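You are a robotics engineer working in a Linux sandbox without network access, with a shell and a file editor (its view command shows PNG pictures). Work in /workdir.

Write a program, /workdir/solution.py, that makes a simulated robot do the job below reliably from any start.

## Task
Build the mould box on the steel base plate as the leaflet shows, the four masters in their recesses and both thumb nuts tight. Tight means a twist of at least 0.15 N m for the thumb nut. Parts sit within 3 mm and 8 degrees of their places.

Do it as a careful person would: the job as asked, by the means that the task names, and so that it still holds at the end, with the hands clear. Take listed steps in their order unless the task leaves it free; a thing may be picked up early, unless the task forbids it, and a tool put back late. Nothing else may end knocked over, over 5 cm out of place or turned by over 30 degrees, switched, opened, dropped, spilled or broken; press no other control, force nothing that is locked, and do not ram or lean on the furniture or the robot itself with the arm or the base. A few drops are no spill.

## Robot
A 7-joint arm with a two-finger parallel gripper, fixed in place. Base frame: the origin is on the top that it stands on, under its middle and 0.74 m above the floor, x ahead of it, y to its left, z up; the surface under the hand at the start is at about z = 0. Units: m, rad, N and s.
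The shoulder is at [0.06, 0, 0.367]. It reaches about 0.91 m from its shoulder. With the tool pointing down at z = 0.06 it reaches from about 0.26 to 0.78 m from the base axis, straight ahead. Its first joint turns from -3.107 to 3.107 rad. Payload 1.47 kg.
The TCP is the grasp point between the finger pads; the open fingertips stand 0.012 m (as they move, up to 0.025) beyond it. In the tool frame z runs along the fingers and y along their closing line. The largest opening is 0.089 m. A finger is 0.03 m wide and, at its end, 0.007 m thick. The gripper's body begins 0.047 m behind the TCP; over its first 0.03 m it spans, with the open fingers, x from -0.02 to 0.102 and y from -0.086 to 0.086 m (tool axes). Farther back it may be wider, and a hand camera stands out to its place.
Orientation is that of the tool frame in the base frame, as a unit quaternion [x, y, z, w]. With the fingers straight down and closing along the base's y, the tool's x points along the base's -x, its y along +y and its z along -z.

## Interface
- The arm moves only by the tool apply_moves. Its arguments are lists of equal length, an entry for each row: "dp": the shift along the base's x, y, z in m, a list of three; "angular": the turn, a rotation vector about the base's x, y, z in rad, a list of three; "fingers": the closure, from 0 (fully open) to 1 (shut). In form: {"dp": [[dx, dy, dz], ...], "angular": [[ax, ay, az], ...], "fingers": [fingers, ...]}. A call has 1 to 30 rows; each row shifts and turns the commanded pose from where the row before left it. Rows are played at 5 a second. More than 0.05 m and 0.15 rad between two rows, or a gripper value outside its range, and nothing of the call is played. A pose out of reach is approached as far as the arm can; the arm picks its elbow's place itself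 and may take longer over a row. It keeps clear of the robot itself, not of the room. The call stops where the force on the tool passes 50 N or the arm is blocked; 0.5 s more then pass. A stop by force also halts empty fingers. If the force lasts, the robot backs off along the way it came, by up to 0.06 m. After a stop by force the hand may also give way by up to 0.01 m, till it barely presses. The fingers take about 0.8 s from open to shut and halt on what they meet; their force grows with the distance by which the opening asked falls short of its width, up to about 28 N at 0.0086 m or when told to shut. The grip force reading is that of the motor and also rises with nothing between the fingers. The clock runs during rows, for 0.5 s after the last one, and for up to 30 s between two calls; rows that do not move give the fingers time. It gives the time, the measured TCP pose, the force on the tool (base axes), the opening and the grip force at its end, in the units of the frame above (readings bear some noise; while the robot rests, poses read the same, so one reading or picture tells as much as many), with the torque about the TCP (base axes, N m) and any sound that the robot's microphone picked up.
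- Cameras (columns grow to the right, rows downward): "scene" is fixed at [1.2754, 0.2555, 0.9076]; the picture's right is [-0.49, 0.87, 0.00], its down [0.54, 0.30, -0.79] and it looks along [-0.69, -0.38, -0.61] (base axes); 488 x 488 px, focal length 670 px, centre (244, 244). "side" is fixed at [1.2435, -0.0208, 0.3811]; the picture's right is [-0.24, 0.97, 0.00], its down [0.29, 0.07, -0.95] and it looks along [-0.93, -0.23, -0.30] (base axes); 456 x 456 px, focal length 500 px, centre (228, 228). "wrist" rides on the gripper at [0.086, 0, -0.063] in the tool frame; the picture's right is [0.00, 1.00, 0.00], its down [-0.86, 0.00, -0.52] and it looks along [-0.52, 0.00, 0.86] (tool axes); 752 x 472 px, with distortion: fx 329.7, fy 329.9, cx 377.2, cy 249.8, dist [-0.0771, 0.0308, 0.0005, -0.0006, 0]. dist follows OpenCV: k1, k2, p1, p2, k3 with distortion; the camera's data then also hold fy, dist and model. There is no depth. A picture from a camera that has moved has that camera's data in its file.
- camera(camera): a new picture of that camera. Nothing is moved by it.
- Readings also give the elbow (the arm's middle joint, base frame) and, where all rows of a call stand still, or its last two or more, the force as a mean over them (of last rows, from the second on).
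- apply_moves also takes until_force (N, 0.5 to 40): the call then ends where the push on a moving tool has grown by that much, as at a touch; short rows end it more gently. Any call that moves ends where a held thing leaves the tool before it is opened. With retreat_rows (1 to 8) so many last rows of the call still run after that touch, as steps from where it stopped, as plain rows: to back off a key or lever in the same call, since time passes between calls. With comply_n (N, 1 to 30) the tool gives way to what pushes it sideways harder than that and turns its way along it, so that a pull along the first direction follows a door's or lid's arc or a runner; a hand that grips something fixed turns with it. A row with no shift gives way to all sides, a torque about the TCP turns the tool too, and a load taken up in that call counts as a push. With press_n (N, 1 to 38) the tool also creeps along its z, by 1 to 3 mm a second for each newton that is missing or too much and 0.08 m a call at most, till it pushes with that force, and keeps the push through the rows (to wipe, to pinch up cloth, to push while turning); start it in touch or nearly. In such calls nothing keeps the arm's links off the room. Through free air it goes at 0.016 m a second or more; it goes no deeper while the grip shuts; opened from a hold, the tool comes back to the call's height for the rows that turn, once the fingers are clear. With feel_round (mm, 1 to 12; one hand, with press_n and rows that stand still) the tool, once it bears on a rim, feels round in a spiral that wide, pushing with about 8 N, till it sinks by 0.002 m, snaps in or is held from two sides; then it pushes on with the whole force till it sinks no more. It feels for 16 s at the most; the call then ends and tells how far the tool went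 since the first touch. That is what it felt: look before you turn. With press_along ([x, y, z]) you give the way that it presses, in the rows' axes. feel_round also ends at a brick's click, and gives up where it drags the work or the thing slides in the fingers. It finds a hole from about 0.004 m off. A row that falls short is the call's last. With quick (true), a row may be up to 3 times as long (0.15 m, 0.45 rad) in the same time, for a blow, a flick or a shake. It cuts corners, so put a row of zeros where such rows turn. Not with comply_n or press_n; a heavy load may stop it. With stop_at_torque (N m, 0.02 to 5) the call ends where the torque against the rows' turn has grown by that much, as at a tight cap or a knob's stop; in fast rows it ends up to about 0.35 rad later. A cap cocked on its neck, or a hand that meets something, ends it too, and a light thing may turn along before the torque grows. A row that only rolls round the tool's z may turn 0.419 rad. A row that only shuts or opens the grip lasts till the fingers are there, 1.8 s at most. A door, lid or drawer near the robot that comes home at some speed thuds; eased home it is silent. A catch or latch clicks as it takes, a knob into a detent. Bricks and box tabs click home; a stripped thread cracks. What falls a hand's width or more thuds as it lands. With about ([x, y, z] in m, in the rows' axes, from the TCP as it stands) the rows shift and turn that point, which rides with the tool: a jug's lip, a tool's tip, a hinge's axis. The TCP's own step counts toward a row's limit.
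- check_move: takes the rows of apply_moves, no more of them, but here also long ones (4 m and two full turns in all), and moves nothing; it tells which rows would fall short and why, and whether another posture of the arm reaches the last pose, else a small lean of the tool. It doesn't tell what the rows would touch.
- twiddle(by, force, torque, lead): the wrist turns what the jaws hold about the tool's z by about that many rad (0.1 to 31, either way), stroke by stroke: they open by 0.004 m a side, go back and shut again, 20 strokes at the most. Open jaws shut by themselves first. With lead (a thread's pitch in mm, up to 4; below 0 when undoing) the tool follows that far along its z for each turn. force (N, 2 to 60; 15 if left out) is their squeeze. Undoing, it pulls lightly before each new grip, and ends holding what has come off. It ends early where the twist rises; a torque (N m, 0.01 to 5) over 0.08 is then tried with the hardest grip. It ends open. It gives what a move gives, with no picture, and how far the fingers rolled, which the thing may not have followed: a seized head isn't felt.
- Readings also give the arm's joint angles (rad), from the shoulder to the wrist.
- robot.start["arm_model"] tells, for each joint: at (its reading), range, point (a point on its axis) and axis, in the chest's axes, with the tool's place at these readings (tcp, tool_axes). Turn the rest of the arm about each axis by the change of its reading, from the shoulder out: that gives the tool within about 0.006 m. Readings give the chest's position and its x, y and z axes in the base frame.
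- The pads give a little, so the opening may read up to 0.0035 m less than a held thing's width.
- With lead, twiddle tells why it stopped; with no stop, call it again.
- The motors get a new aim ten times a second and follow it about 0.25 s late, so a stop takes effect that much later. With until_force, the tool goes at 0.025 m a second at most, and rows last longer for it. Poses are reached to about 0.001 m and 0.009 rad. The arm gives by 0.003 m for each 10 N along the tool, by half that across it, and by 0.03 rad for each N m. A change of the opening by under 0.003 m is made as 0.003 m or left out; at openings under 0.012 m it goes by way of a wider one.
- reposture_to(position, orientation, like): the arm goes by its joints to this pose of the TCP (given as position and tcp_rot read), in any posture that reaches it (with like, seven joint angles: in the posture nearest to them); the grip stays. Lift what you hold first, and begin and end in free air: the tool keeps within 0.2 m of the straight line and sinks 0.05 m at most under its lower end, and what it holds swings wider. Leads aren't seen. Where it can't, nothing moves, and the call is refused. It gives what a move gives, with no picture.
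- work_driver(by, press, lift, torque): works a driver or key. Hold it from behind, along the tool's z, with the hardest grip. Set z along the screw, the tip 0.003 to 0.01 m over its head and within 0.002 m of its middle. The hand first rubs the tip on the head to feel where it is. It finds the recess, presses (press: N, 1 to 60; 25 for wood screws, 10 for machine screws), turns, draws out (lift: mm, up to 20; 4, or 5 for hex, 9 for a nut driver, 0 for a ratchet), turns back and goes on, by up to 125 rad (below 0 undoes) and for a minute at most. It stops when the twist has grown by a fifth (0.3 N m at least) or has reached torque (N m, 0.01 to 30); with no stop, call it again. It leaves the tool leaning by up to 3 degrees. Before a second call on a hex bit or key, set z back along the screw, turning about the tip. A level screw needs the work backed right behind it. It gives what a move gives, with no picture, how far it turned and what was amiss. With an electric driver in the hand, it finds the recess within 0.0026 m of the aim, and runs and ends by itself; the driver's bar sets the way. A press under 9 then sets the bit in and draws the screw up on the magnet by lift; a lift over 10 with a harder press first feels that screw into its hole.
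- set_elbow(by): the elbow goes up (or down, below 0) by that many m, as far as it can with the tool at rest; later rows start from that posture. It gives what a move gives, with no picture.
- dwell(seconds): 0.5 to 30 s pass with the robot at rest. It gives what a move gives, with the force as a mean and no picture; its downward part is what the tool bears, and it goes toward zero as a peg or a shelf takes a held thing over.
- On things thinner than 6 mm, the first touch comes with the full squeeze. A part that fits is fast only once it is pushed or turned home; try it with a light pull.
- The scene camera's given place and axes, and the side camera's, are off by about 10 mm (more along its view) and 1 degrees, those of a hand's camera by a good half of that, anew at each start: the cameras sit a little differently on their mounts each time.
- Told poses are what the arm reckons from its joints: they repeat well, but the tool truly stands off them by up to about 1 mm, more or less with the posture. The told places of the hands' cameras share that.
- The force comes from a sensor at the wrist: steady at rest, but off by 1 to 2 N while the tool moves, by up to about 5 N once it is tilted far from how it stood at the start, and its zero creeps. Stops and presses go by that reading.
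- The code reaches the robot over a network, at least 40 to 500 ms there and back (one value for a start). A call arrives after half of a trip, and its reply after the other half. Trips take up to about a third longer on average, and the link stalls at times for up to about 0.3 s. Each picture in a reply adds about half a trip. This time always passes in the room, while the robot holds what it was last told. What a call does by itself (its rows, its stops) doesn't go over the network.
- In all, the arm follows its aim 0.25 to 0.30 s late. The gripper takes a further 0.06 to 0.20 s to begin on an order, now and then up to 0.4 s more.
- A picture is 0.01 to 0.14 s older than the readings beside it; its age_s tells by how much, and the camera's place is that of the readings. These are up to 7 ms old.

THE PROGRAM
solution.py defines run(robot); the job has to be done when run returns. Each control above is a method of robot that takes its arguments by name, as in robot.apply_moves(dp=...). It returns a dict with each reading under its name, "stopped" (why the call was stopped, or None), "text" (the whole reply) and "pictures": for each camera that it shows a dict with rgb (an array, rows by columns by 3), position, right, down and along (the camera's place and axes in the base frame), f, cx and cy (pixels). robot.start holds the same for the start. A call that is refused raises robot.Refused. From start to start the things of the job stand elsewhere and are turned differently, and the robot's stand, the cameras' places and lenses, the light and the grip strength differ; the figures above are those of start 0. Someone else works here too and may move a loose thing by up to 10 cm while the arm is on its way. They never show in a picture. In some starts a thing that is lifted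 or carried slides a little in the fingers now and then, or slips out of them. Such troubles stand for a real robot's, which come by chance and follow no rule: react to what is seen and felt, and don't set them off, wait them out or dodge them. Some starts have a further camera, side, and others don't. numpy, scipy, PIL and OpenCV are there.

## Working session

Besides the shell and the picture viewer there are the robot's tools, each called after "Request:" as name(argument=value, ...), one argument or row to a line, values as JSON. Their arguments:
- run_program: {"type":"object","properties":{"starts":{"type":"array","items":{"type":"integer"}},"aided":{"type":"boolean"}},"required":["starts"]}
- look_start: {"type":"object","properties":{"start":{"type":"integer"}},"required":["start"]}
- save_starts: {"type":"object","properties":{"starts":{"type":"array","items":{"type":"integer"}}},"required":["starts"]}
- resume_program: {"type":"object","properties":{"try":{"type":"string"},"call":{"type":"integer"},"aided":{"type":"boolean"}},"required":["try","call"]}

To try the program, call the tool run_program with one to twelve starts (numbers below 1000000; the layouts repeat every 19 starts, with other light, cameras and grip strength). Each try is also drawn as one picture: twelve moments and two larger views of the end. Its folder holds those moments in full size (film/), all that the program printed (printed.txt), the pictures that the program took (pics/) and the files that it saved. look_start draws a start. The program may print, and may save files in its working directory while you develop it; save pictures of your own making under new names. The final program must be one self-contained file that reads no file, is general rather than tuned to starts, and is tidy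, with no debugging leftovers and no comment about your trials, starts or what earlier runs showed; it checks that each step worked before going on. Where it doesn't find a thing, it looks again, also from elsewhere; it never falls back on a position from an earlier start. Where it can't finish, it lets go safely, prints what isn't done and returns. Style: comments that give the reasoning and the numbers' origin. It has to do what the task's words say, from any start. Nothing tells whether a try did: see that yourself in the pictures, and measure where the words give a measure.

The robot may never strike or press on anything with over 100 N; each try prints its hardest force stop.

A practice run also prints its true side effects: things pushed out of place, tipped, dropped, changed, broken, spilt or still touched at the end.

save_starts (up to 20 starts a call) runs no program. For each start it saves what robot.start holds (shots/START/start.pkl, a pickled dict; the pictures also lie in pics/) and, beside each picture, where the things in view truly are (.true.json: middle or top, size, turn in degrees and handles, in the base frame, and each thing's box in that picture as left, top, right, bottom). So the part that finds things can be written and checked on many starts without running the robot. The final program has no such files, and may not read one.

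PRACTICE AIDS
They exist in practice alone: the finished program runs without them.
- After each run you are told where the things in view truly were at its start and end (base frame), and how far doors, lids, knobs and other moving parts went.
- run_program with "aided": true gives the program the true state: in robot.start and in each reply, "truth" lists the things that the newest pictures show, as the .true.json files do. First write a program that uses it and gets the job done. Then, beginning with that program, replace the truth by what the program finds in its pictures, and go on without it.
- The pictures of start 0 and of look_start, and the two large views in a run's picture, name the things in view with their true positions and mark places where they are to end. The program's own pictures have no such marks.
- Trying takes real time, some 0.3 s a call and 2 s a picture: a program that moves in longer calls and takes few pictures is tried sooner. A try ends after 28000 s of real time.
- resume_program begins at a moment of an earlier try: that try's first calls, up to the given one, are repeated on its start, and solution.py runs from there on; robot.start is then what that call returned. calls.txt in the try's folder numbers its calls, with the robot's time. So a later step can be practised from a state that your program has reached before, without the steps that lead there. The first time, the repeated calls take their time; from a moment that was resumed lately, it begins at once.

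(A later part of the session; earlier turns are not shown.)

```bash
cd /workdir; cat src/a_geometry.py
```

```text
"""Builds the mould box: masters, corner posts, walls, clamp frame, thumb nuts.

Everything is found with the hand camera, by fitting the parts' known edges to its pictures. The
camera is first calibrated on the base plate. A part is looked at before it is taken, measured again
in the fingers over its place, set down by touch, and looked at once more where it sits.

Lengths are in mm and angles in rad; poses are 4 x 4 matrices in the robot's base frame.
"""
from functools import cached_property, lru_cache, partial
from itertools import islice

import cv2
import numpy as np
from scipy.ndimage import map_coordinates
from scipy.optimize import least_squares
from scipy.spatial.transform import Rotation

PI = np.pi
DEG = PI / 180


class Setback(Exception):
    """A step went wrong in a way that a fresh attempt may mend."""


class Slip(Setback):
    """The held part has left the fingers."""


class Impasse(Exception):
    """The job cannot go on."""


# ------------------------------------------------------------------------------------------ poses

def rigid(rotation, position):
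    pose = np.eye(4)
    pose[:3, :3], pose[:3, 3] = rotation, position
    return pose


def twist(six):
    """The pose made of a shift (three numbers) and a rotation vector (three more)."""
    return rigid(cv2.Rodrigues(np.array(six[3:], float))[0], six[:3])


def at(x=0.0, y=0.0, z=0.0, yaw=0.0):
    return twist([x, y, z, 0, 0, yaw])


def downward(position, heading, lean=0.0):
    """A tool pose, fingers down, the camera on the side of `heading`; the fingers lean towards it."""
    return at(*position, heading) @ twist([0, 0, 0, PI, 0, 0]) @ twist([0, 0, 0, 0, lean, 0])


def inv(pose):
    return rigid(pose[:3, :3].T, -pose[:3, :3].T @ pose[:3, 3])


def move(pose, points):
    return np.asarray(points, float) @ pose[:3, :3].T + pose[:3, 3]


def raised(pose, by):
    return at(z=by) @ pose


def rotvec(pose):
    return Rotation.from_matrix(pose[:3, :3]).as_rotvec()


def yaw_of(pose):
    return np.arctan2(pose[1, 0], pose[0, 0])


def tilt_of(pose):
    return np.arccos(np.clip(pose[2, 2], -1, 1))


def wrap(angle, period=2 * PI):
    return (angle + period / 2) % period - period / 2


def apart(a, b):
    """The distance between two poses, seen from above."""
    return np.linalg.norm(a[:2, 3] - b[:2, 3])


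def blend(a, b, share):
    turn = twist([0, 0, 0, *(rotvec(b @ inv(a)) * share)])
    return rigid(turn[:3, :3] @ a[:3, :3], a[:3, 3] + (b[:3, 3] - a[:3, 3]) * share)


# ----------------------------------------------------------------------------------------- shapes
# An outline is a function (x, y) -> signed distance, below zero inside.

def disc(radius, cx=0.0, cy=0.0):
    return lambda x, y: np.hypot(x - cx, y - cy) - radius


def box(half_x, half_y, cx=0.0, cy=0.0, corner=0.0):
    def outline(x, y):
        u, v = abs(x - cx) - half_x + corner, abs(y - cy) - half_y + corner
        return np.hypot(np.maximum(u, 0), np.maximum(v, 0)) + np.minimum(np.maximum(u, v), 0) - corner
    return outline


def taper(big, small):
    """The hull of two discs, each given as (radius, x, y)."""
    (r0, x0, y0), (r1, x1, y1) = big, small
    length = np.hypot(x1 - x0, y1 - y0)
    dx, dy, slope = (x1 - x0) / length, (y1 - y0) / length, (r0 - r1) / length

    def outline(x, y):
        u, v = (x - x0) * dx + (y - y0) * dy, abs((y - y0) * dx - (x - x0) * dy)
        nearest = np.clip(u - v * slope / np.sqrt(1 - slope ** 2), 0, length)
        return np.hypot(u - nearest, v) - (r0 - slope * nearest)
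    return outline


def hexagon(half_flats):
    return lambda x, y: np.maximum(abs(y), abs(x) * np.sqrt(0.75) + abs(y) / 2) - half_flats


def union(*outlines):
    return lambda x, y: np.minimum.reduce([outline(x, y) for outline in outlines])


def cut(outline, *holes):
    return lambda x, y: np.maximum(outline(x, y), -union(*holes)(x, y))


def grown(outline, by, cx=0.0, cy=0.0):
    return lambda x, y: outline(x - cx, y - cy) - by


def trace(outline, half, spacing):
    """Points along an outline and their outward normals; corners have none and are left out."""
    def normals(p, step):
        x, y = p.T
        n = np.column_stack([outline(x + step, y) - outline(x - step, y),
                             outline(x, y + step) - outline(x, y - step)])
        return n / (np.linalg.norm(n, axis=1, keepdims=True) + 1e-9)

    cell, origin = 0.2, -np.array(half) - 2
    x, y = np.meshgrid(*(np.arange(o, -o, cell) for o in origin))
    loops = cv2.findContours((outline(x, y) < 0).astype(np.uint8), cv2.RETR_LIST, cv2.CHAIN_APPROX_NONE)[0]
    points = np.vstack([loop[::round(spacing / cell), 0] for loop in loops]) * cell + origin
    points -= normals(points, 0.02) * outline(*points.T)[:, None]
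    normal = normals(points, 0.02)
    along = normal[:, ::-1] * [-0.6, 0.6]
    straight = np.maximum(abs(outline(*(points + along).T)), abs(outline(*(points - along).T))) < 0.12
    return points[straight], normal[straight]


class Prism:
    """An outline drawn up from z = 0 to `height`; `half` is half its extent in x and y."""

    def __init__(self, outline, half, height):
        self.outline, self.half, self.height = outline, half, height

    def distance(self, points):
        side = self.outline(points[..., 0], points[..., 1])
        end = abs(points[..., 2] - self.height / 2) - self.height / 2
        return np.hypot(np.maximum(side, 0), np.maximum(end, 0)) + np.minimum(np.maximum(side, end), 0)

    def hides(self, points, eye):
        """Which lines of sight pass through the prism (all in its own frame)."""
        ray = eye - points + 1e-9
        low = (np.array([-self.half[0], -self.half[1], 0]) - points) / ray
        high = (np.array([*self.half, self.height]) - points) / ray
        enter, leave = np.minimum(low, high).max(1).clip(0), np.maximum(low, high).min(1).clip(None, 1)
        hit = enter < leave
        share = np.linspace(enter[hit], leave[hit], 24)[..., None]
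        hit[hit] = self.distance(points[hit] + ray[hit] * share).min(0, initial=1) < -0.15
        return hit


def block(x0, x1, y0, y1, z0, z1):
    """A box as a solid: a prism with its pose."""
    half = abs(x1 - x0) / 2, abs(y1 - y0) / 2
    return Prism(box(*half), half, z1 - z0), at((x0 + x1) / 2, (y0 + y1) / 2, z0)


def carried(pose, solids):
    return [(prism, pose @ own) for prism, own in solids]


class Kind(Prism):
    """A kind of part: its shape, its looks and how it may be gripped.

    colour: hue in degrees, its tolerance and the least saturation; None for black or bare metal.
    period: the turn after which it looks the same; 0 for a round part.
    grips: (x, y, closing direction, width) in the part's frame.
    tip: how high over the part's underside the fingertips end.
    mirror: the direction of the line about which it can be turned over and stay the same, if any.
    """

    def __init__(self, name, outline, half, height, colour=None, period=2 * PI, grips=(), tip=0.0,
                 mirror=0.0, bevel=0.0, corners=(), spacing=1.2):
        super().__init__(outline, half, height)
        self.name, self.colour, self.period, self.grips, self.tip = name, colour, period, grips, tip
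        self.mirror, self.bevel, self.corners = mirror, bevel, corners
        self.rim, self.normal = trace(outline, half, spacing)
        self.face, self.middle = outline, at(z=height / 2)

    def topside(self, pose):
        """The same lie of the part, told with its top upwards if its two ends are alike."""
        if self.mirror is None or pose[2, 2] >= 0:
            return pose
        return pose @ twist([0, 0, self.height, PI * np.cos(self.mirror), PI * np.sin(self.mirror), 0])

    @cached_property
    def surface(self):
        """Points strewn over the part, about its middle, and their normals, as long as their share of its area."""
        (x, y), top = self.half, self.height
        grid = np.mgrid[-x - 1:x + 1.1, -y - 1:y + 1.1, -1:top + 1.1].reshape(3, -1).T + 0.2
        shell = grid[abs(self.distance(grid)) < 0.5]
        points = np.random.default_rng(0).permutation(shell)[:300]
        normals = np.column_stack([self.distance(points + d) - self.distance(points - d) for d in 0.5 * np.eye(3)])
        return points - [0, 0, top / 2], normals * len(shell) / len(points)

    def edges(self, eye):
        """Points on the edges that show from `eye`, and the edges' directions (in the part's frame)."""
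        outward = ((eye[:2] - self.rim) * self.normal).sum(1)
        tangent = np.column_stack([-self.normal[:, 1], self.normal[:, 0], np.zeros(len(outward))])
        points, along, bare = [], [], []
        for level, up in ((self.height, 1), (0, -1)):
            # A bevel has two edges close together; only the one that makes the silhouette is sure.
            rise = up * (eye[2] - level)
            side, slope, end = outward > 0, outward + rise > 0, rise > 0
            for inset, drop, shown in ((1, 0, slope != end), (0, 1, slope != side), (0.5, 0.5, side & end & self.sharp)):
                rim = (self.rim - self.normal * inset * self.bevel)[shown]
                points.append(np.column_stack([rim, np.full(len(rim), level - up * drop * self.bevel)]))
                along.append(tangent[shown])
                bare += [end] * len(rim)
        uprights = np.array([(x, y, z) for x, y in self.corners
                             for z in np.arange(2, self.height - 1, 2.0)]).reshape(-1, 3)
        points, along = np.vstack([*points, uprights]), np.vstack([*along, np.tile([0, 0, 1], (len(uprights), 1))])
        shown = np.array(bare + [False] * len(uprights), bool)
        shown[~shown] = ~self.hides(points[~shown], eye)
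        return points[shown], along[shown]

    @property
    def sharp(self):
        return self.bevel < 0.6


# The parts' sizes were measured in close pictures of the hand camera. The masters are drawn as they
# lie in the plate, seen as in the leaflet's view from above: x to the right, the red mark at -y.
ALL_ROUND = np.arange(0, PI, 15 * DEG)
HEXAGON = Kind('hexagon master', hexagon(11.7), (13.5, 11.7), 12, (49, 14, 0.62), 60 * DEG,
               [(0, 0, a * DEG, 23.4) for a in (30, 90, 150)], tip=3.8, bevel=1.2)
TEARDROP = Kind('teardrop master', taper((10.45, 4, 0), (1.2, -13.3, 0)), (14.5, 10.5), 12, (140, 25, 0.42),
                2 * PI, [(3.5, 0, a * DEG, 21) for a in (58, 75, 90, 105, 122)], tip=3.8, bevel=1.2)
HEART = Kind('heart master', union(*(taper((7, x, 4.3), (1.1, 0, -10.5)) for x in (-5.5, 5.5))),
             (12.6, 11.7), 12, (279, 26, 0.4), 2 * PI,
             [(0, 3, 0, 25), (0, 0, PI / 2, 23), (-2.5, 1.6, -42 * DEG, 22), (2.5, 1.6, 42 * DEG, 22)],
             tip=3.8, mirror=PI / 2, bevel=1.2)
RING = Kind('ring master', cut(disc(12.5), disc(5)), (12.5, 12.5), 12, (337, 18, 0.4), 0,
            [(0, 0, a, 25) for a in ALL_ROUND], tip=3.8, bevel=1.2)
POST = Kind('corner post', cut(box(10, 10), box(5.1, 2.5, -10, 0), box(2.5, 5.1, 0, -10)), (10, 10), 44,
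            None, 2 * PI, [(0, 0, a, 20) for a in (0, PI / 2)], tip=22, mirror=PI / 4, bevel=1.2,
            corners=[(x, y) for x in (-10, 10) for y in (-10, 10)]
            + [(-10, -2.5), (-10, 2.5), (-2.5, -10), (2.5, -10)], spacing=0.8)


class Nut(Kind):
    """The thumb nut: a knurled head, 10 mm high, on a narrower neck."""

    def __init__(self):
        head, neck = (Kind('tier', cut(disc(radius), disc(3.25)), (radius, radius), height, bevel=0.2)
                      for radius, height in ((11.8, 10), (7.6, 5)))
        super().__init__('thumb nut', head.outline, (12.5, 12.5), 15, (42, 14, 0.6), 0,
                         [(0, 0, a, 24.5) for a in ALL_ROUND], tip=3, mirror=None)
        self.tiers = [(head, np.array([0, 0, 5])), (neck, np.zeros(3))]

    def distance(self, points):
        return np.minimum(*(tier.distance(points - foot) for tier, foot in self.tiers))

    def edges(self, eye):
        edges = [np.add(tier.edges(eye - foot), [[foot], [0 * foot]]) for tier, foot in self.tiers]
        points, along = np.hstack(edges)
        shown = ~self.hides(points, eye)
        return points[shown], along[shown]


NUT = Nut()


def wall(name, half, colour, offsets):
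    """A wall. Its ends are short but alone tell where it is lengthwise, so they get many points."""
    kind = Kind(name, box(half, 2), (half, 2), 36, colour, PI, [(x, 0, PI / 2, 4) for x in offsets], tip=20, bevel=1.2,
                corners=[(x, y) for x in (-half, half) for y in (-2, 2)], spacing=half / 25)
    ends = np.array([(x, y) for x in (-half, half) for y in np.linspace(-1, 1, 14)])
    kind.rim, kind.normal = np.vstack([kind.rim, ends]), np.vstack([kind.normal, ends * [1 / half, 0]])
    kind.flat = Kind(name, box(half, 18), (half, 18), 4, colour, PI, spacing=2)  # the same wall, lying
    return kind


# A short wall is taken off its middle, so that the opening finger's rib passes beside the stud.
LONG_WALL = wall('long wall', 51.5, (216, 16, 0.55), [0])
SHORT_WALL = wall('short wall', 37.5, (25, 11, 0.72), [-14, 14])
STUD_X = 83.0
FRAME = Kind('clamp frame', cut(union(box(67, 53, corner=4), box(94, 12, corner=9)), box(52, 38.2),
                                disc(4, -STUD_X), disc(4, STUD_X)), (94, 53), 8, None, PI,
             [(0, y, PI / 2, 15) for y in (-45.5, 45.5)], tip=1, bevel=0.8, spacing=2)

# The rack that the walls come in: they stand in its four grooves, on a floor 6 mm high.
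GROOVES, RACK_FLOOR = (-45, -15, 15, 45), 6.0
RACK = Kind('rack', cut(box(56, 58), *(box(60, 2.5, 0, y) for y in GROOVES)), (56, 58), 15, (28, 14, 0.35), PI, spacing=3)

# The plate: its top, the floors of its recesses and sockets, the studs' shoulders and their tips.
PLATE_TOP, RECESS_FLOOR, SOCKET_FLOOR, SHOULDER, STUD_TIP = 16.0, 13.0, 8.0, 52.0, 66.0
PLAY = 0.8  # what recesses, sockets and slots leave on each side
RECESSES = {HEXAGON: (23.5, 17), TEARDROP: (-23.5, -17), HEART: (23.5, -17), RING: (-23.5, 17)}
SOCKETS = [(57, 43), (-57, 43), (-57, -43), (57, -43)]


class Plate(Kind):
    """The base plate, known by the lines in its top: rim, sockets, recesses and red mark."""

    def __init__(self):
        super().__init__('base plate', box(96, 62, corner=6), (96, 62), PLATE_TOP, (358, 14, 0.35), spacing=4)
        self.face = box(30, 3, 0, -57.4)
        lines = [self.face, grown(self.outline, -0.5), disc(12.5 + PLAY, *RECESSES[RING])]
        lines += [grown(kind.outline, PLAY, *RECESSES[kind]) for kind in (HEXAGON, TEARDROP, HEART)]
        lines += [box(10 + PLAY, 10 + PLAY, *xy) for xy in SOCKETS]
        self.rim, self.normal = map(np.vstack, zip(*(trace(line, self.half, 2.4) for line in lines)))
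        self.studs = [(Prism(disc(radius), (radius, radius), top), at(x))
                      for x in (-STUD_X, STUD_X) for radius, top in ((7.5, SHOULDER), (3, STUD_TIP))]

    def edges(self, eye):
        points = np.column_stack([self.rim, np.full(len(self.rim), PLATE_TOP)])
        along = np.column_stack([-self.normal[:, 1], self.normal[:, 0], np.zeros(len(points))])
        shown = ~hidden(points, eye, self.studs)
        return points[shown], along[shown]


PLATE = Plate()


# ---------------------------------------------------------------------------------------- gripper

FULL_OPENING = 89.4  # the opening is this times (1 - closure), by the gripper's readings


def tip_reach(width):
    """How far the fingertips stand beyond the TCP. They swing on 55 mm links (fitted to touches)."""
    return np.sqrt(55 ** 2 - (width / 2 - 9) ** 2) - 30


def finger_boxes(width):
    """The fingers in the tool's frame: the 7 mm blade, the narrow rib behind it, the knuckle, the link."""
    tip, pad = tip_reach(width), width / 2
    return [(-half, half, side * pad, side * (pad + thick), tip - top, tip - end)
            for half, thick, end, top in ((15.5, 7, 0, 38), (7, 13.5, 7.3, 38), (15.5, 19, 36, 50), (15.5, 36, 50, 75))
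            for side in (-1, 1)]


# The rest of the hand, a little larger than it is: the body, the camera, the box on the far side.
BODY_BOXES = [(-42, 42, -68, 68, -200, -47), (42, 112, -32, 32, -130, -42), (-80, -42, -35, 35, -150, -75)]


def skin(boxes, spacing):
    """Points on the surfaces of boxes."""
    clouds = []
    for bounds in boxes:
        pairs = np.reshape(bounds, (3, 2))
        axes = [np.linspace(a, b, int(abs(b - a) / spacing) + 2) for a, b in pairs]
        grid = np.stack(np.meshgrid(*axes), -1).reshape(-1, 3)
        clouds.append(grid[((grid == pairs[:, 0]) | (grid == pairs[:, 1])).any(1)])
    return np.vstack(clouds)


@lru_cache
def hand_points(width, spacing=5):
    return np.vstack([skin(finger_boxes(width), spacing), skin(BODY_BOXES, 25)])
```

```bash
cd /workdir; cat src/c_arm.py; cat src/d_bench.py
```

```text
# -------------------------------------------------------------------------------------------- arm

class Arm:
    """The robot's controls in mm, with the commanded tool pose kept in `pose`."""

    def __init__(self, robot):
        self.robot, self.reading = robot, robot.start
        model, chest = robot.start['arm_model'], np.array(robot.start['chest position'])
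        self.zero, self.axes, self.limits = (np.array(model[key]) for key in ('at', 'axis', 'range'))
        self.pivots = (np.array(model['point']) + chest) * 1000
        self.rest = rigid(Rotation.from_matrix(np.transpose(model['tool_axes'])).as_matrix(),
                          (np.array(model['tcp']) + chest) * 1000)
        self.shoulder = self.pivots[0, :2]
        self.pose = self.measured()
        self.closure = 1 - self.width / FULL_OPENING
        self.mount, self.holding = np.eye(4), False
        self.seat = inv(self.pose) @ camera_pose(robot.start['pictures']['wrist'])

    @property
    def width(self):
        return self.reading['gripper_width'] * 1000

    def measured(self):
        return rigid(Rotation.from_quat(self.reading['tcp_rot']).as_matrix(),
                     np.array(self.reading['position']) * 1000)

    def polar(self, pose):
        """A pose's distance and bearing from the shoulder."""
        x, y = pose[:2, 3] - self.shoulder
        return np.hypot(x, y), np.arctan2(y, x)

    def wrist(self, pose):
        """How far the camera is turned from facing away from the base; the last joint ends near half a turn."""
        return wrap(yaw_of(pose) - self.polar(pose)[1])

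    def forward(self, joints):
        """The tool's pose at these joint angles, and its Jacobian."""
        chain, axes, pivots = np.eye(4), [], []
        for axis, pivot, angle in zip(self.axes, self.pivots, joints - self.zero):
            axes.append(chain[:3, :3] @ axis)
            pivots.append(move(chain, pivot))
            turn = cv2.Rodrigues(axis * angle)[0]
            chain = chain @ rigid(turn, pivot - turn @ pivot)
        tool = chain @ self.rest
        return tool, np.hstack([np.cross(axes, tool[:3, 3] - np.array(pivots)), axes]).T

    def posture(self, pose):
        """Joint angles for a pose with the elbow straight up, or None where that is out of reach.

        One posture throughout keeps the elbow off the leaflets and the arm's own errors alike. It
        stays 0.1 rad off the joints' ends, and the elbow (joint 4) stays short of stretched out.
        """
        bearing = self.polar(pose)[1]
        joints = np.array([bearing, 0.5, 0, 2.0, 0, 0.64, -self.wrist(pose)])
        low, high = self.limits[:, 0] + 0.1, self.limits[:, 1] - 0.1
        low[3] = 0.62
        scale, stiffness = np.array([1, 1, 1, 200, 200, 200]), np.array([1, 1, 400, 1, 25, 1, 1]) * 16
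        for _ in range(30):
            tool, jacobian = self.forward(joints)
            error = np.r_[pose[:3, 3] - tool[:3, 3], rotvec(pose @ inv(tool))] * scale
            if np.linalg.norm(error) < 0.5:
                return joints
            jacobian *= scale[:, None]
            step = np.linalg.solve(jacobian.T @ jacobian + np.diag(stiffness), jacobian.T @ error)
            joints = np.clip(joints + step * min(1, 0.4 / abs(step).max()), low, high)
        return None

    def call(self, control, goal=None, **arguments):
        """Works a control that should end at `goal`. Gives the reason if it stopped early, else None."""
        try:
            self.reading = getattr(self.robot, control)(**arguments)
        except self.robot.Refused as refusal:
            raise Setback(f'the arm refused a move ({refusal})') from None
        self.pose = self.measured() if self.reading['stopped'] or goal is None else goal
        if self.holding and self.width < 2:  # half of the thinnest part
            self.holding = False
            raise Slip('the part slipped out of the fingers')
        return self.reading['stopped']

    def follow(self, poses, **options):
        """Plays a row for each pose."""
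        for first in range(0, len(poses), 30):
            chain = [self.pose, *poses[first:first + 30]]
            pairs = list(zip(chain, chain[1:]))
            stop = self.call('apply_moves', chain[-1], fingers=[self.closure] * len(pairs),
                             dp=[((b[:3, 3] - a[:3, 3]) / 1000).tolist() for a, b in pairs],
                             angular=[rotvec(b @ inv(a)).tolist() for a, b in pairs], **options)
            if stop:
                return stop
        return None

    def line(self, goal, step=25.0, **options):
        return self.follow(segment(self.pose, goal, step), **options)

    def settle(self, goal):
        """Goes to a pose by the joints: turns the wrist, and undoes the elbow's drift over plain rows."""
        joints = self.posture(goal)
        if joints is None:
            raise Setback('a pose is out of reach')
        return self.call('reposture_to', goal, position=(goal[:3, 3] / 1000).tolist(), like=joints.tolist(),
                         orientation=Rotation.from_matrix(goal[:3, :3]).as_quat().tolist())

    def fingers(self, width):
        """Opens or shuts the fingers, and waits until they are there."""
        self.closure, self.holding = float(np.clip(1 - width / FULL_OPENING, 0, 1)), False
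        self.follow([self.pose] * 3)

    def look(self):
        picture = self.robot.camera(camera='wrist')['pictures']['wrist']
        return View(picture, self.mount, self.seat, self.width)


def segment(start, goal, step):
    """Poses along a straight line, at most `step` mm and 0.1 rad apart."""
    count = int(max(np.linalg.norm(goal[:3, 3] - start[:3, 3]) / step,
                    np.linalg.norm(rotvec(goal @ inv(start))) / 0.1) + 0.999) or 1
    return [blend(start, goal, (k + 1) / count) for k in range(count)]


# ------------------------------------------------------------------------------------------ bench

class Thing:
    def __init__(self, kind, pose):
        self.kind, self.pose = kind, pose


STOCK = {RACK: 1, FRAME: 1, POST: 4, LONG_WALL: 2, SHORT_WALL: 2, TEARDROP: 1, HEART: 1, RING: 1, HEXAGON: 1, NUT: 2}
WALLS = (LONG_WALL, SHORT_WALL)
SLAB = block(-80, 180, -125, 320, 0, 105)  # what the robot is bolted to
LEAFLET_FOOT, LEAFLET_LEAN, LEAFLET_TOP = 166.0, 27 * DEG, 270.0  # the row of leaflets behind the plate
OVER_LOOSE = 54.0  # nothing loose is taller than a post, 44 mm
UPRIGHT_REACH = (265.0, 660.0)  # from the shoulder, where the upright tool is free at any height
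# The part of the bench that is searched, in the plate's frame, and two rounds of looks that cover it.
FIELD_CENTRE, FIELD_HALF = (0, -90), (420, 270)
SURVEYS = [[(230, 20), (170, -200), (0, 20), (-60, -220), (-270, -170), (-230, 20)],
           [(330, 60), (290, -110), (120, 70), (120, -90), (60, -250), (-120, -100), (-120, 70), (-200, -250),
            (-330, -80), (-330, 60)]]


class Bench:
    """What is known of the things on the bench, and how to look at them and move among them."""

    def __init__(self, robot):
        self.arm = Arm(robot)
        self.plate = self.clutter = None
        self.loose = []
        self.built = []  # with their places in the plate's frame
        self.doubted = []  # things that were not there on a closer look
        self.load = None  # the held thing, with its pose in the tool's frame

    # Moving about.

    def assembly(self):
        """What has been built on the plate, as solids."""
        return carried(self.plate, [(thing.kind, thing.pose) for thing in self.built])

    def solids(self, but=None):
        loose = [(thing.kind, thing.pose) for thing in self.loose if thing is not but]
        return loose + self.assembly() + carried(self.plate, [(PLATE, np.eye(4)), *PLATE.studs])

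    def distances(self, points, but=None):
        """How far each point is from anything known but the bench's top, up to 30 mm."""
        if self.plate is None:
            return np.minimum(30, points[:, 2] - LEAFLET_TOP)
        _, y, z = move(inv(self.plate), points).T
        leaflet = np.maximum((LEAFLET_FOOT - y) * np.cos(LEAFLET_LEAN) + z * np.sin(LEAFLET_LEAN), z - LEAFLET_TOP)
        least = np.minimum(30, leaflet)
        for prism, pose in [SLAB, *self.solids(but)]:
            near = (z < 140) & (np.linalg.norm(points - pose[:3, 3], axis=1) < np.hypot(*prism.half) + prism.height + 30)
            if near.any():
                least[near] = np.minimum(least[near], prism.distance(move(inv(pose), points[near])))
        return least

    def room(self, points, but=None):
        return self.distances(points, but).min()

    def hull(self):
        """Points on the hand and on what it holds, in the tool's frame."""
        points = hand_points(self.arm.width, 10)
        if self.load:
            (x, y), top = self.load.kind.half, self.load.kind.height
            points = np.vstack([points, move(self.load.pose, skin([(-x, x, -y, y, 0, top)], 8))])
        return points

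    def hub(self, radius, bearing, height, wrist):
        position = self.arm.shoulder + radius * np.array([np.cos(bearing), np.sin(bearing)])
        return downward([*position, height], bearing + wrist)

    def travel(self, goal):
        """Goes up, across and down to `goal`, as low as the things between allow."""
        arm = self.arm
        near = apart(arm.pose, goal) < 200 and np.linalg.norm(rotvec(goal @ inv(arm.pose))) < 0.3
        for leg in (self.hop if near else self.swing)(goal, self.hull()):
            stop = leg()
            if stop:
                raise Setback(f'the arm stopped on its way ({stop})')
        if np.linalg.norm((arm.measured() - goal)[:3, 3]) > 4:
            arm.pose = arm.measured()
            raise Setback('the arm fell short of a pose')

    def passable(self, poses, hull):
        """Whether the hand keeps 9 mm from what is known, and clears beads and the like, 25 mm high."""
        return all(points[:, 2].min() > 30 and self.room(points) > 9 for points in (move(pose, hull) for pose in poses))

    def hop(self, goal, hull):
        """The legs of a short way, straight across."""
        arm = self.arm
        for height in max(arm.pose[2, 3], goal[2, 3]) + np.arange(0, 300, 10):
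            a, b = (raised(pose, height - pose[2, 3]) for pose in (arm.pose, goal))
            if self.passable(segment(a, b, 10), hull):
                return [lambda: arm.follow(segment(arm.pose, a, 15) + segment(a, b, 20) + segment(b, goal, 15))]
        raise Setback('there is no free way for the hand')

    def swing(self, goal, hull):
        """The legs of a long way: upright, in an arc round the base, the wrist turning at one end."""
        arm, ends = self.arm, []
        for pose in (arm.pose, goal):
            radius, bearing = arm.polar(pose)
            ends.append([np.clip(radius, *UPRIGHT_REACH), bearing, pose[2, 3], arm.wrist(pose)])
        floor = OVER_LOOSE + hull[:, 2].max()
        for height, turn_at in ((floor + 15 * k, side) for k in range(22) for side in (1, 0)):
            a, b = np.maximum(ends, [0, -np.inf, height, -np.inf])
            length = np.hypot(a[0] - b[0], 500 * (a[1] - b[1])) + abs(a[2] - b[2])
            shares = (1 - np.cos(np.linspace(0, PI, int(length / (14 if self.load else 20)) + 3))) / 2
            arc = [self.hub(*(a + (b - a) * share)[:3], (b, a)[turn_at][3]) for share in shares]
            turn = [self.hub(*(a, b)[turn_at][:3], wrist) for wrist in np.linspace(a[3], b[3], 16)]
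            above = [raised(pose, end[2] - pose[2, 3]) for pose, end in ((arm.pose, a), (goal, b))]
            out, back = segment(above[0], self.hub(*a), 25), segment(self.hub(*b), above[1], 25)
            if self.passable(out + turn + arc + back, hull):
                return [lambda: arm.follow(segment(arm.pose, above[0], 20) + out),
                        lambda: None if turn_at else arm.settle(turn[-1]),
                        lambda: arm.follow(arc[1:]),
                        lambda: arm.settle(self.hub(*b)),
                        lambda: arm.follow(back + segment(above[1], goal, 20))]
        raise Setback('there is no free way for the hand')

    def viewpoint(self, spot, height, lean=25 * DEG, wrists=(0, 1, -1, 2, -2)):
        """A tool pose from which the camera, `height` over the bench, looks at `spot`."""
        bearing = self.arm.polar(at(*spot))[1]
        for pull in np.arange(0, 400, 30):
            for wrist in wrists:
                pose = downward([0, 0, 0], bearing + wrist, lean)
                eye = pose @ self.arm.seat
                pose[:3, 3] = [*spot, 0] + eye[:3, 2] * height / eye[2, 2] - eye[:3, 3]
                radius, own = self.arm.polar(pose)
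                pose[:2, 3] += np.sign(450 - radius) * pull * np.array([np.cos(own), np.sin(own)])
                if self.arm.posture(pose) is not None and self.room(move(pose, self.hull())) > 15:
                    return pose
        raise Setback('a place cannot be looked at')

    def look_at(self, spot, height, **how):
        self.travel(self.viewpoint(spot, height, **how))
        return self.arm.look()

    # Finding the plate.

    def find_plate(self):
        """Looks from high up: where the scene camera points, then all round the front of the robot."""
        scene = camera_pose(self.arm.robot.start['pictures']['scene'])
        spots = [(scene[:3, 3] - scene[:3, 2] * scene[2, 3] / scene[2, 2])[:2]]
        spots += [self.hub(500, bearing * DEG, 0, 0)[:2, 3] for bearing in (-35, 0, 35, -70, 70)]
        for spot in spots:
            view = self.look_at(spot, 430)
            (pose, _), = search(PLATE, [view], at(*spot), (300, 300), 2.0)
            pose, met = max((sight_plate(view, pose @ at(yaw=turn), 12) for turn in (0, PI)), key=lambda f: f[1])
            print(f'plate? {pose[:3, 3].round(1)} {yaw_of(pose) / DEG:.1f} {met:.2f}')  # DEBUG
            if met > 0.5:
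                self.plate = at(*pose[:2, 3], 0, yaw_of(pose))
                return
        raise Impasse('the base plate was not found')

    def calibrate(self):
        """Finds how the camera truly sits on the hand, from views of the plate all round.

        The camera's told place is some 5 mm off, against 0.8 mm of play. Different headings show its
        offset across the tool, and views aimed at different ends of the plate show its turn.
        """
        views = [self.look_at(move(self.plate, [x, y, 0])[:2], height, lean=0, wrists=(wrist, 0.8 * wrist))
                 for wrist, x, y, height in ((-2.6, 0, -20, 175), (-1.3, 35, 0, 200), (0, -35, -20, 175),
                                             (0, 40, 10, 230), (1.3, -35, 0, 200), (2.6, 20, -20, 175))]
        fits = [sight_plate(view, self.plate, 36) for view in views]
        for _ in range(2):
            print('calib', [round(float(met), 2) for _, met in fits])  # DEBUG
            good = [(view, pose) for view, (pose, met) in zip(views, fits) if met > 0.55]
            if len(good) < 3:
                raise Impasse('the base plate does not show well enough to calibrate the camera')
            self.arm.mount, self.plate = solve_mount(good, self.plate)
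            for view in views:
                view.pose = view.told @ self.arm.mount
            fits = [fit(PLATE, self.plate, [view], AFLOAT) for view in views]

    def track_plate(self, view, solids=()):
        """The plate as this view shows it, errors of the arm included. Notes it if it has shifted."""
        solids = [*solids, *self.assembly()]
        pose, met = fit(PLATE, self.plate, [view], (2, 2, 0.6, 1e-4, 1e-4, 0.02), solids, (8, 5, 3, 2, 1.5))
        print(f' plate {met:.2f} {(pose - self.plate)[:3, 3].round(1)} {wrap(yaw_of(pose) - yaw_of(self.plate)) / DEG:.1f}')  # DEBUG
        if met < 0.45:
            view = self.look_at(self.plate[:2, 3], 330)
            (pose, _), = search(PLATE, [view], self.plate, (130, 130), 1.5, np.arange(-45, 45.1, 1.5) * DEG)
            pose, met = fit(PLATE, pose, [view], solids=carried(pose @ inv(self.plate), self.assembly()))
            if met > 0.45:
                self.plate = pose
            raise Setback('the base plate is not where it was')
        if apart(pose, self.plate) > 1.2 or abs(rotvec(pose @ inv(self.plate))[2]) > 0.4 * DEG:
            self.plate = raised(pose, -pose[2, 3])
        return pose

    # Finding the parts.

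    def things(self, *kinds):
        return [thing for thing in self.loose if thing.kind in kinds]

    def missing(self, kind):
        return STOCK[kind] - sum(thing.kind is kind for thing in [*self.loose, *self.built, self.load] if thing)

    def vacant(self, kind, pose):
        """Whether a part could be there: before the leaflets, in nothing known, and no look-alike."""
        points, normals = kind.surface
        core = points - 1.5 * normals / (np.linalg.norm(normals, axis=1, keepdims=True) + 1e-9)
        core = move(pose @ kind.middle, core)
        # The plate's solid has no recesses, so their level doesn't count.
        return (np.mean((self.distances(core) < 0) & (abs(core[:, 2] - 14.5) > 1.5)) < 0.3
                and move(inv(self.plate), pose[:3, 3])[1] < LEAFLET_FOOT
                and sum(thing.kind is kind and apart(pose, thing.pose) < 10 for thing in self.doubted) < 2)

    def standing(self, kind, views, centre, half):
        """Candidates (merit, pose) for a part that stands as it was laid out; walls do so in the rack."""
        if kind in WALLS:
            guesses = [search(kind, views, rack.pose @ at(0, y, RACK_FLOOR), (12, 1), 1.0, [0])[0]
                       for rack in self.things(RACK) for y in GROOVES]
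        else:
            guesses = search(kind, views, centre, half, 1.5 if kind in (FRAME, RACK) else 1.0, count=STOCK[kind] + 6)
        for pose, score in guesses:
            if self.vacant(kind, pose):
                pose, met = fit(kind, pose, views, solids=self.solids())
                # The rack's lines are partly behind the walls, which aren't known yet.
                yield min(score, 1) + met + 0.25 * (kind is RACK), pose

    def gaps(self, kind, pose):
        """How far the points of a part are from the bench or what stands on it."""
        points = move(pose @ kind.middle, kind.surface[0])
        return np.minimum(points[:, 2], self.distances(points))

    def fit_fallen(self, kind, pose, views):
        """Fits a part that may lie any way. Most come to rest flat on a face, so that is tried as well."""
        solids = self.solids()
        pose, met = fit(kind, pose, views, (4, 4, 4, 0.15, 0.15, 0.15), solids, (6, 4, 3, 2, 1.5), pose @ kind.middle)
        axis, pivot = pose[:3, abs(pose[2, :3]).argmax()], at(*(pose @ kind.middle)[:3, 3])
        level = pivot @ twist([0, 0, 0, *np.cross(axis, [0, 0, np.sign(axis[2])])]) @ inv(pivot) @ pose
        if abs(axis[2]) > np.cos(15 * DEG):
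            misfit, lift = min((abs(np.percentile(self.gaps(kind, raised(level, lift)), 4)) + 0.01 * abs(lift), lift)
                               for lift in range(-8, 9))
            level, level_met = fit(kind, raised(level, lift), views, STANDING, solids, pivot=pivot)
            if misfit < 1 and level_met > met - 0.08:
                return level, level_met + 0.08
        return pose, met

    def fallen(self, kind, views, centre, half):
        """Candidates (merit, pose) for a part that has fallen and may lie any way, on anything."""
        solids = self.solids()
        if kind is FRAME:  # it has no colour to go by, but is too wide to come to rest steeply
            for pose, score in (search(kind, views, raised(centre, z), half, 1.5)[0] for z in range(0, 71, 10)):
                pose, met = self.fit_fallen(kind, pose, views)
                yield min(score, 1) + met, pose
            return
        alike = [(other, pose) for other, pose in solids if other is kind or {other, kind} == {NUT, HEXAGON}]
        maps = [colour_map(kind, view, alike) for view in views]
        guesses = [pose for spot in colour_blobs(views, maps, centre, half, 3) for pose in tumble(kind, views, maps, spot)]
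        if kind is NUT:  # the same head, with the neck on its other side
            guesses += [pose @ twist([0, 0, 20, PI, 0, 0]) for pose in guesses]
        if kind in WALLS:  # lying flat: on the bench, the rack or the plate, the masters, the posts
            guesses += [pose @ twist([0, 18, 2, PI / 2, 0, 0]) for z in (0, 7, 15, 25, 52)
                        for pose, _ in search(kind.flat, views, raised(centre, z), half, 1.5, count=2)]
        fits = [self.fit_fallen(kind, pose, views) for pose in guesses]
        fits += [fit(kind, pose, views, solids=solids) for _, pose in self.standing(kind, views, centre, half)]
        for pose, met in fits:
            middle = (pose @ kind.middle)[None]
            filled, area = colour_fill(kind, views, maps, middle[:, :3, :3], middle[:, :3, 3])
            # It can't be sunk into anything, and is not likely to hang in the air.
            astray = np.clip(abs(self.gaps(kind, pose).min()) - 1.5, 0, 4)
            yield met + 0.7 * (filled / area)[0] + 0.45 - 0.07 * astray, kind.topside(pose)

    def detect(self, views, centre, half, lost=()):
        """Adds to the loose things what is missing from the stock and shows here; `lost` kinds may have fallen."""
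        for kinds in ([RACK], list(STOCK)[1:], lost):
            way = self.fallen if kinds is lost else self.standing
            # The other jobs' beads and trinkets lie beyond the ends of this job's mat.
            found = [(merit - 0.25 * np.clip((abs(move(inv(self.plate), pose[:3, 3])[0]) - 280) / 100, 0, 1), kind, pose)
                     for kind in filter(self.missing, kinds) for merit, pose in way(kind, views, centre, half)]
            found.sort(key=lambda entry: -entry[0])
            for kind in filter(self.missing, kinds):  # DEBUG
                print(' ', kind.name, ' '.join([f'{m:.2f}@{(p @ k.middle)[0, 3]:.0f},{(p @ k.middle)[1, 3]:.0f},{(p @ k.middle)[2, 3]:.0f}/{tilt_of(p) / DEG:.0f}' for m, k, p in found if k is kind][:self.missing(kind) + 1]))  # DEBUG
            for merit, kind, pose in found:
                # A merit is about 1 for the outline plus 1 for the colour. A fallen part can pass for
                # a standing one, so doubtful ones wait until all the ways to lie are compared.
                least = 1.6 if kind in lost and kinds is not lost else 1.3
                if merit > least and self.missing(kind) and self.vacant(kind, pose):
                    self.loose.append(Thing(kind, pose))

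    def look_round(self, spot, height):
        """Three views of a spot from all sides: slanting, to avoid glare, and aimed past it, to clear the fingers."""
        bearing = self.arm.polar(at(*spot))[1]
        return [self.look_at(move(at(*spot, 0, bearing + wrist), [-40, 0, 0])[:2], height, lean=0,
                             wrists=(wrist, 0.7 * wrist)) for wrist in (-2.1, 0, 2.1)]

    def seek(self, spot, lost):
        """Looks anew at all that lies within 14 cm of `spot`, where something has been moved or has fallen."""
        views = self.look_round(spot, 260)
        self.loose = [thing for thing in self.loose if apart(thing.pose, at(*spot)) > 90]
        self.detect(views, at(*spot), (140, 140), lost)

    def inspect(self, thing):
        """Looks closely at how a fallen thing lies."""
        spot = (thing.pose @ thing.kind.middle)[:2, 3]
        views = self.look_round(spot, 175)
        self.loose.remove(thing)
        self.detect(views, at(*spot), (40, 40), [thing.kind])
        if self.missing(thing.kind) and self.vacant(thing.kind, thing.pose):
            pose, met = self.fit_fallen(thing.kind, thing.pose, views)
            self.loose += [Thing(thing.kind, pose)] * bool(met > 0.45)

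    def survey(self, spots, lost=()):
        """Looks over all the bench around the plate; notes the parts, and where else it isn't bare."""
        views = [self.look_at(move(self.plate, [*spot, 0])[:2], 310) for spot in spots]
        self.detect(views, self.plate @ at(*FIELD_CENTRE), FIELD_HALF, lost)
        x, y = np.meshgrid(*(np.arange(c - h, c + h, 2.0) for c, h in zip(FIELD_CENTRE, FIELD_HALF)))
        plane = move(self.plate, np.stack([x, y, np.full_like(x, 8)], -1))
        total, weights = 0.02, 0.02
        for view in views:
            _, (xx, _, yy), weight = view.redraw(plane)
            total, weights = total + weight * (xx + yy) / (xx + yy + 0.5 ** 2), weights + weight
        self.clutter = total / weights

    def clutter_at(self, points):
        """How busy the bench looks under these points on average, from 0 (bare) to 1 (edges, or never seen)."""
        cells = (move(inv(self.plate), points)[:, :2] - FIELD_CENTRE + FIELD_HALF) / 2
        return map_coordinates(self.clutter, cells.T[::-1], order=1, cval=1).sum() / max(len(points), 1)
```

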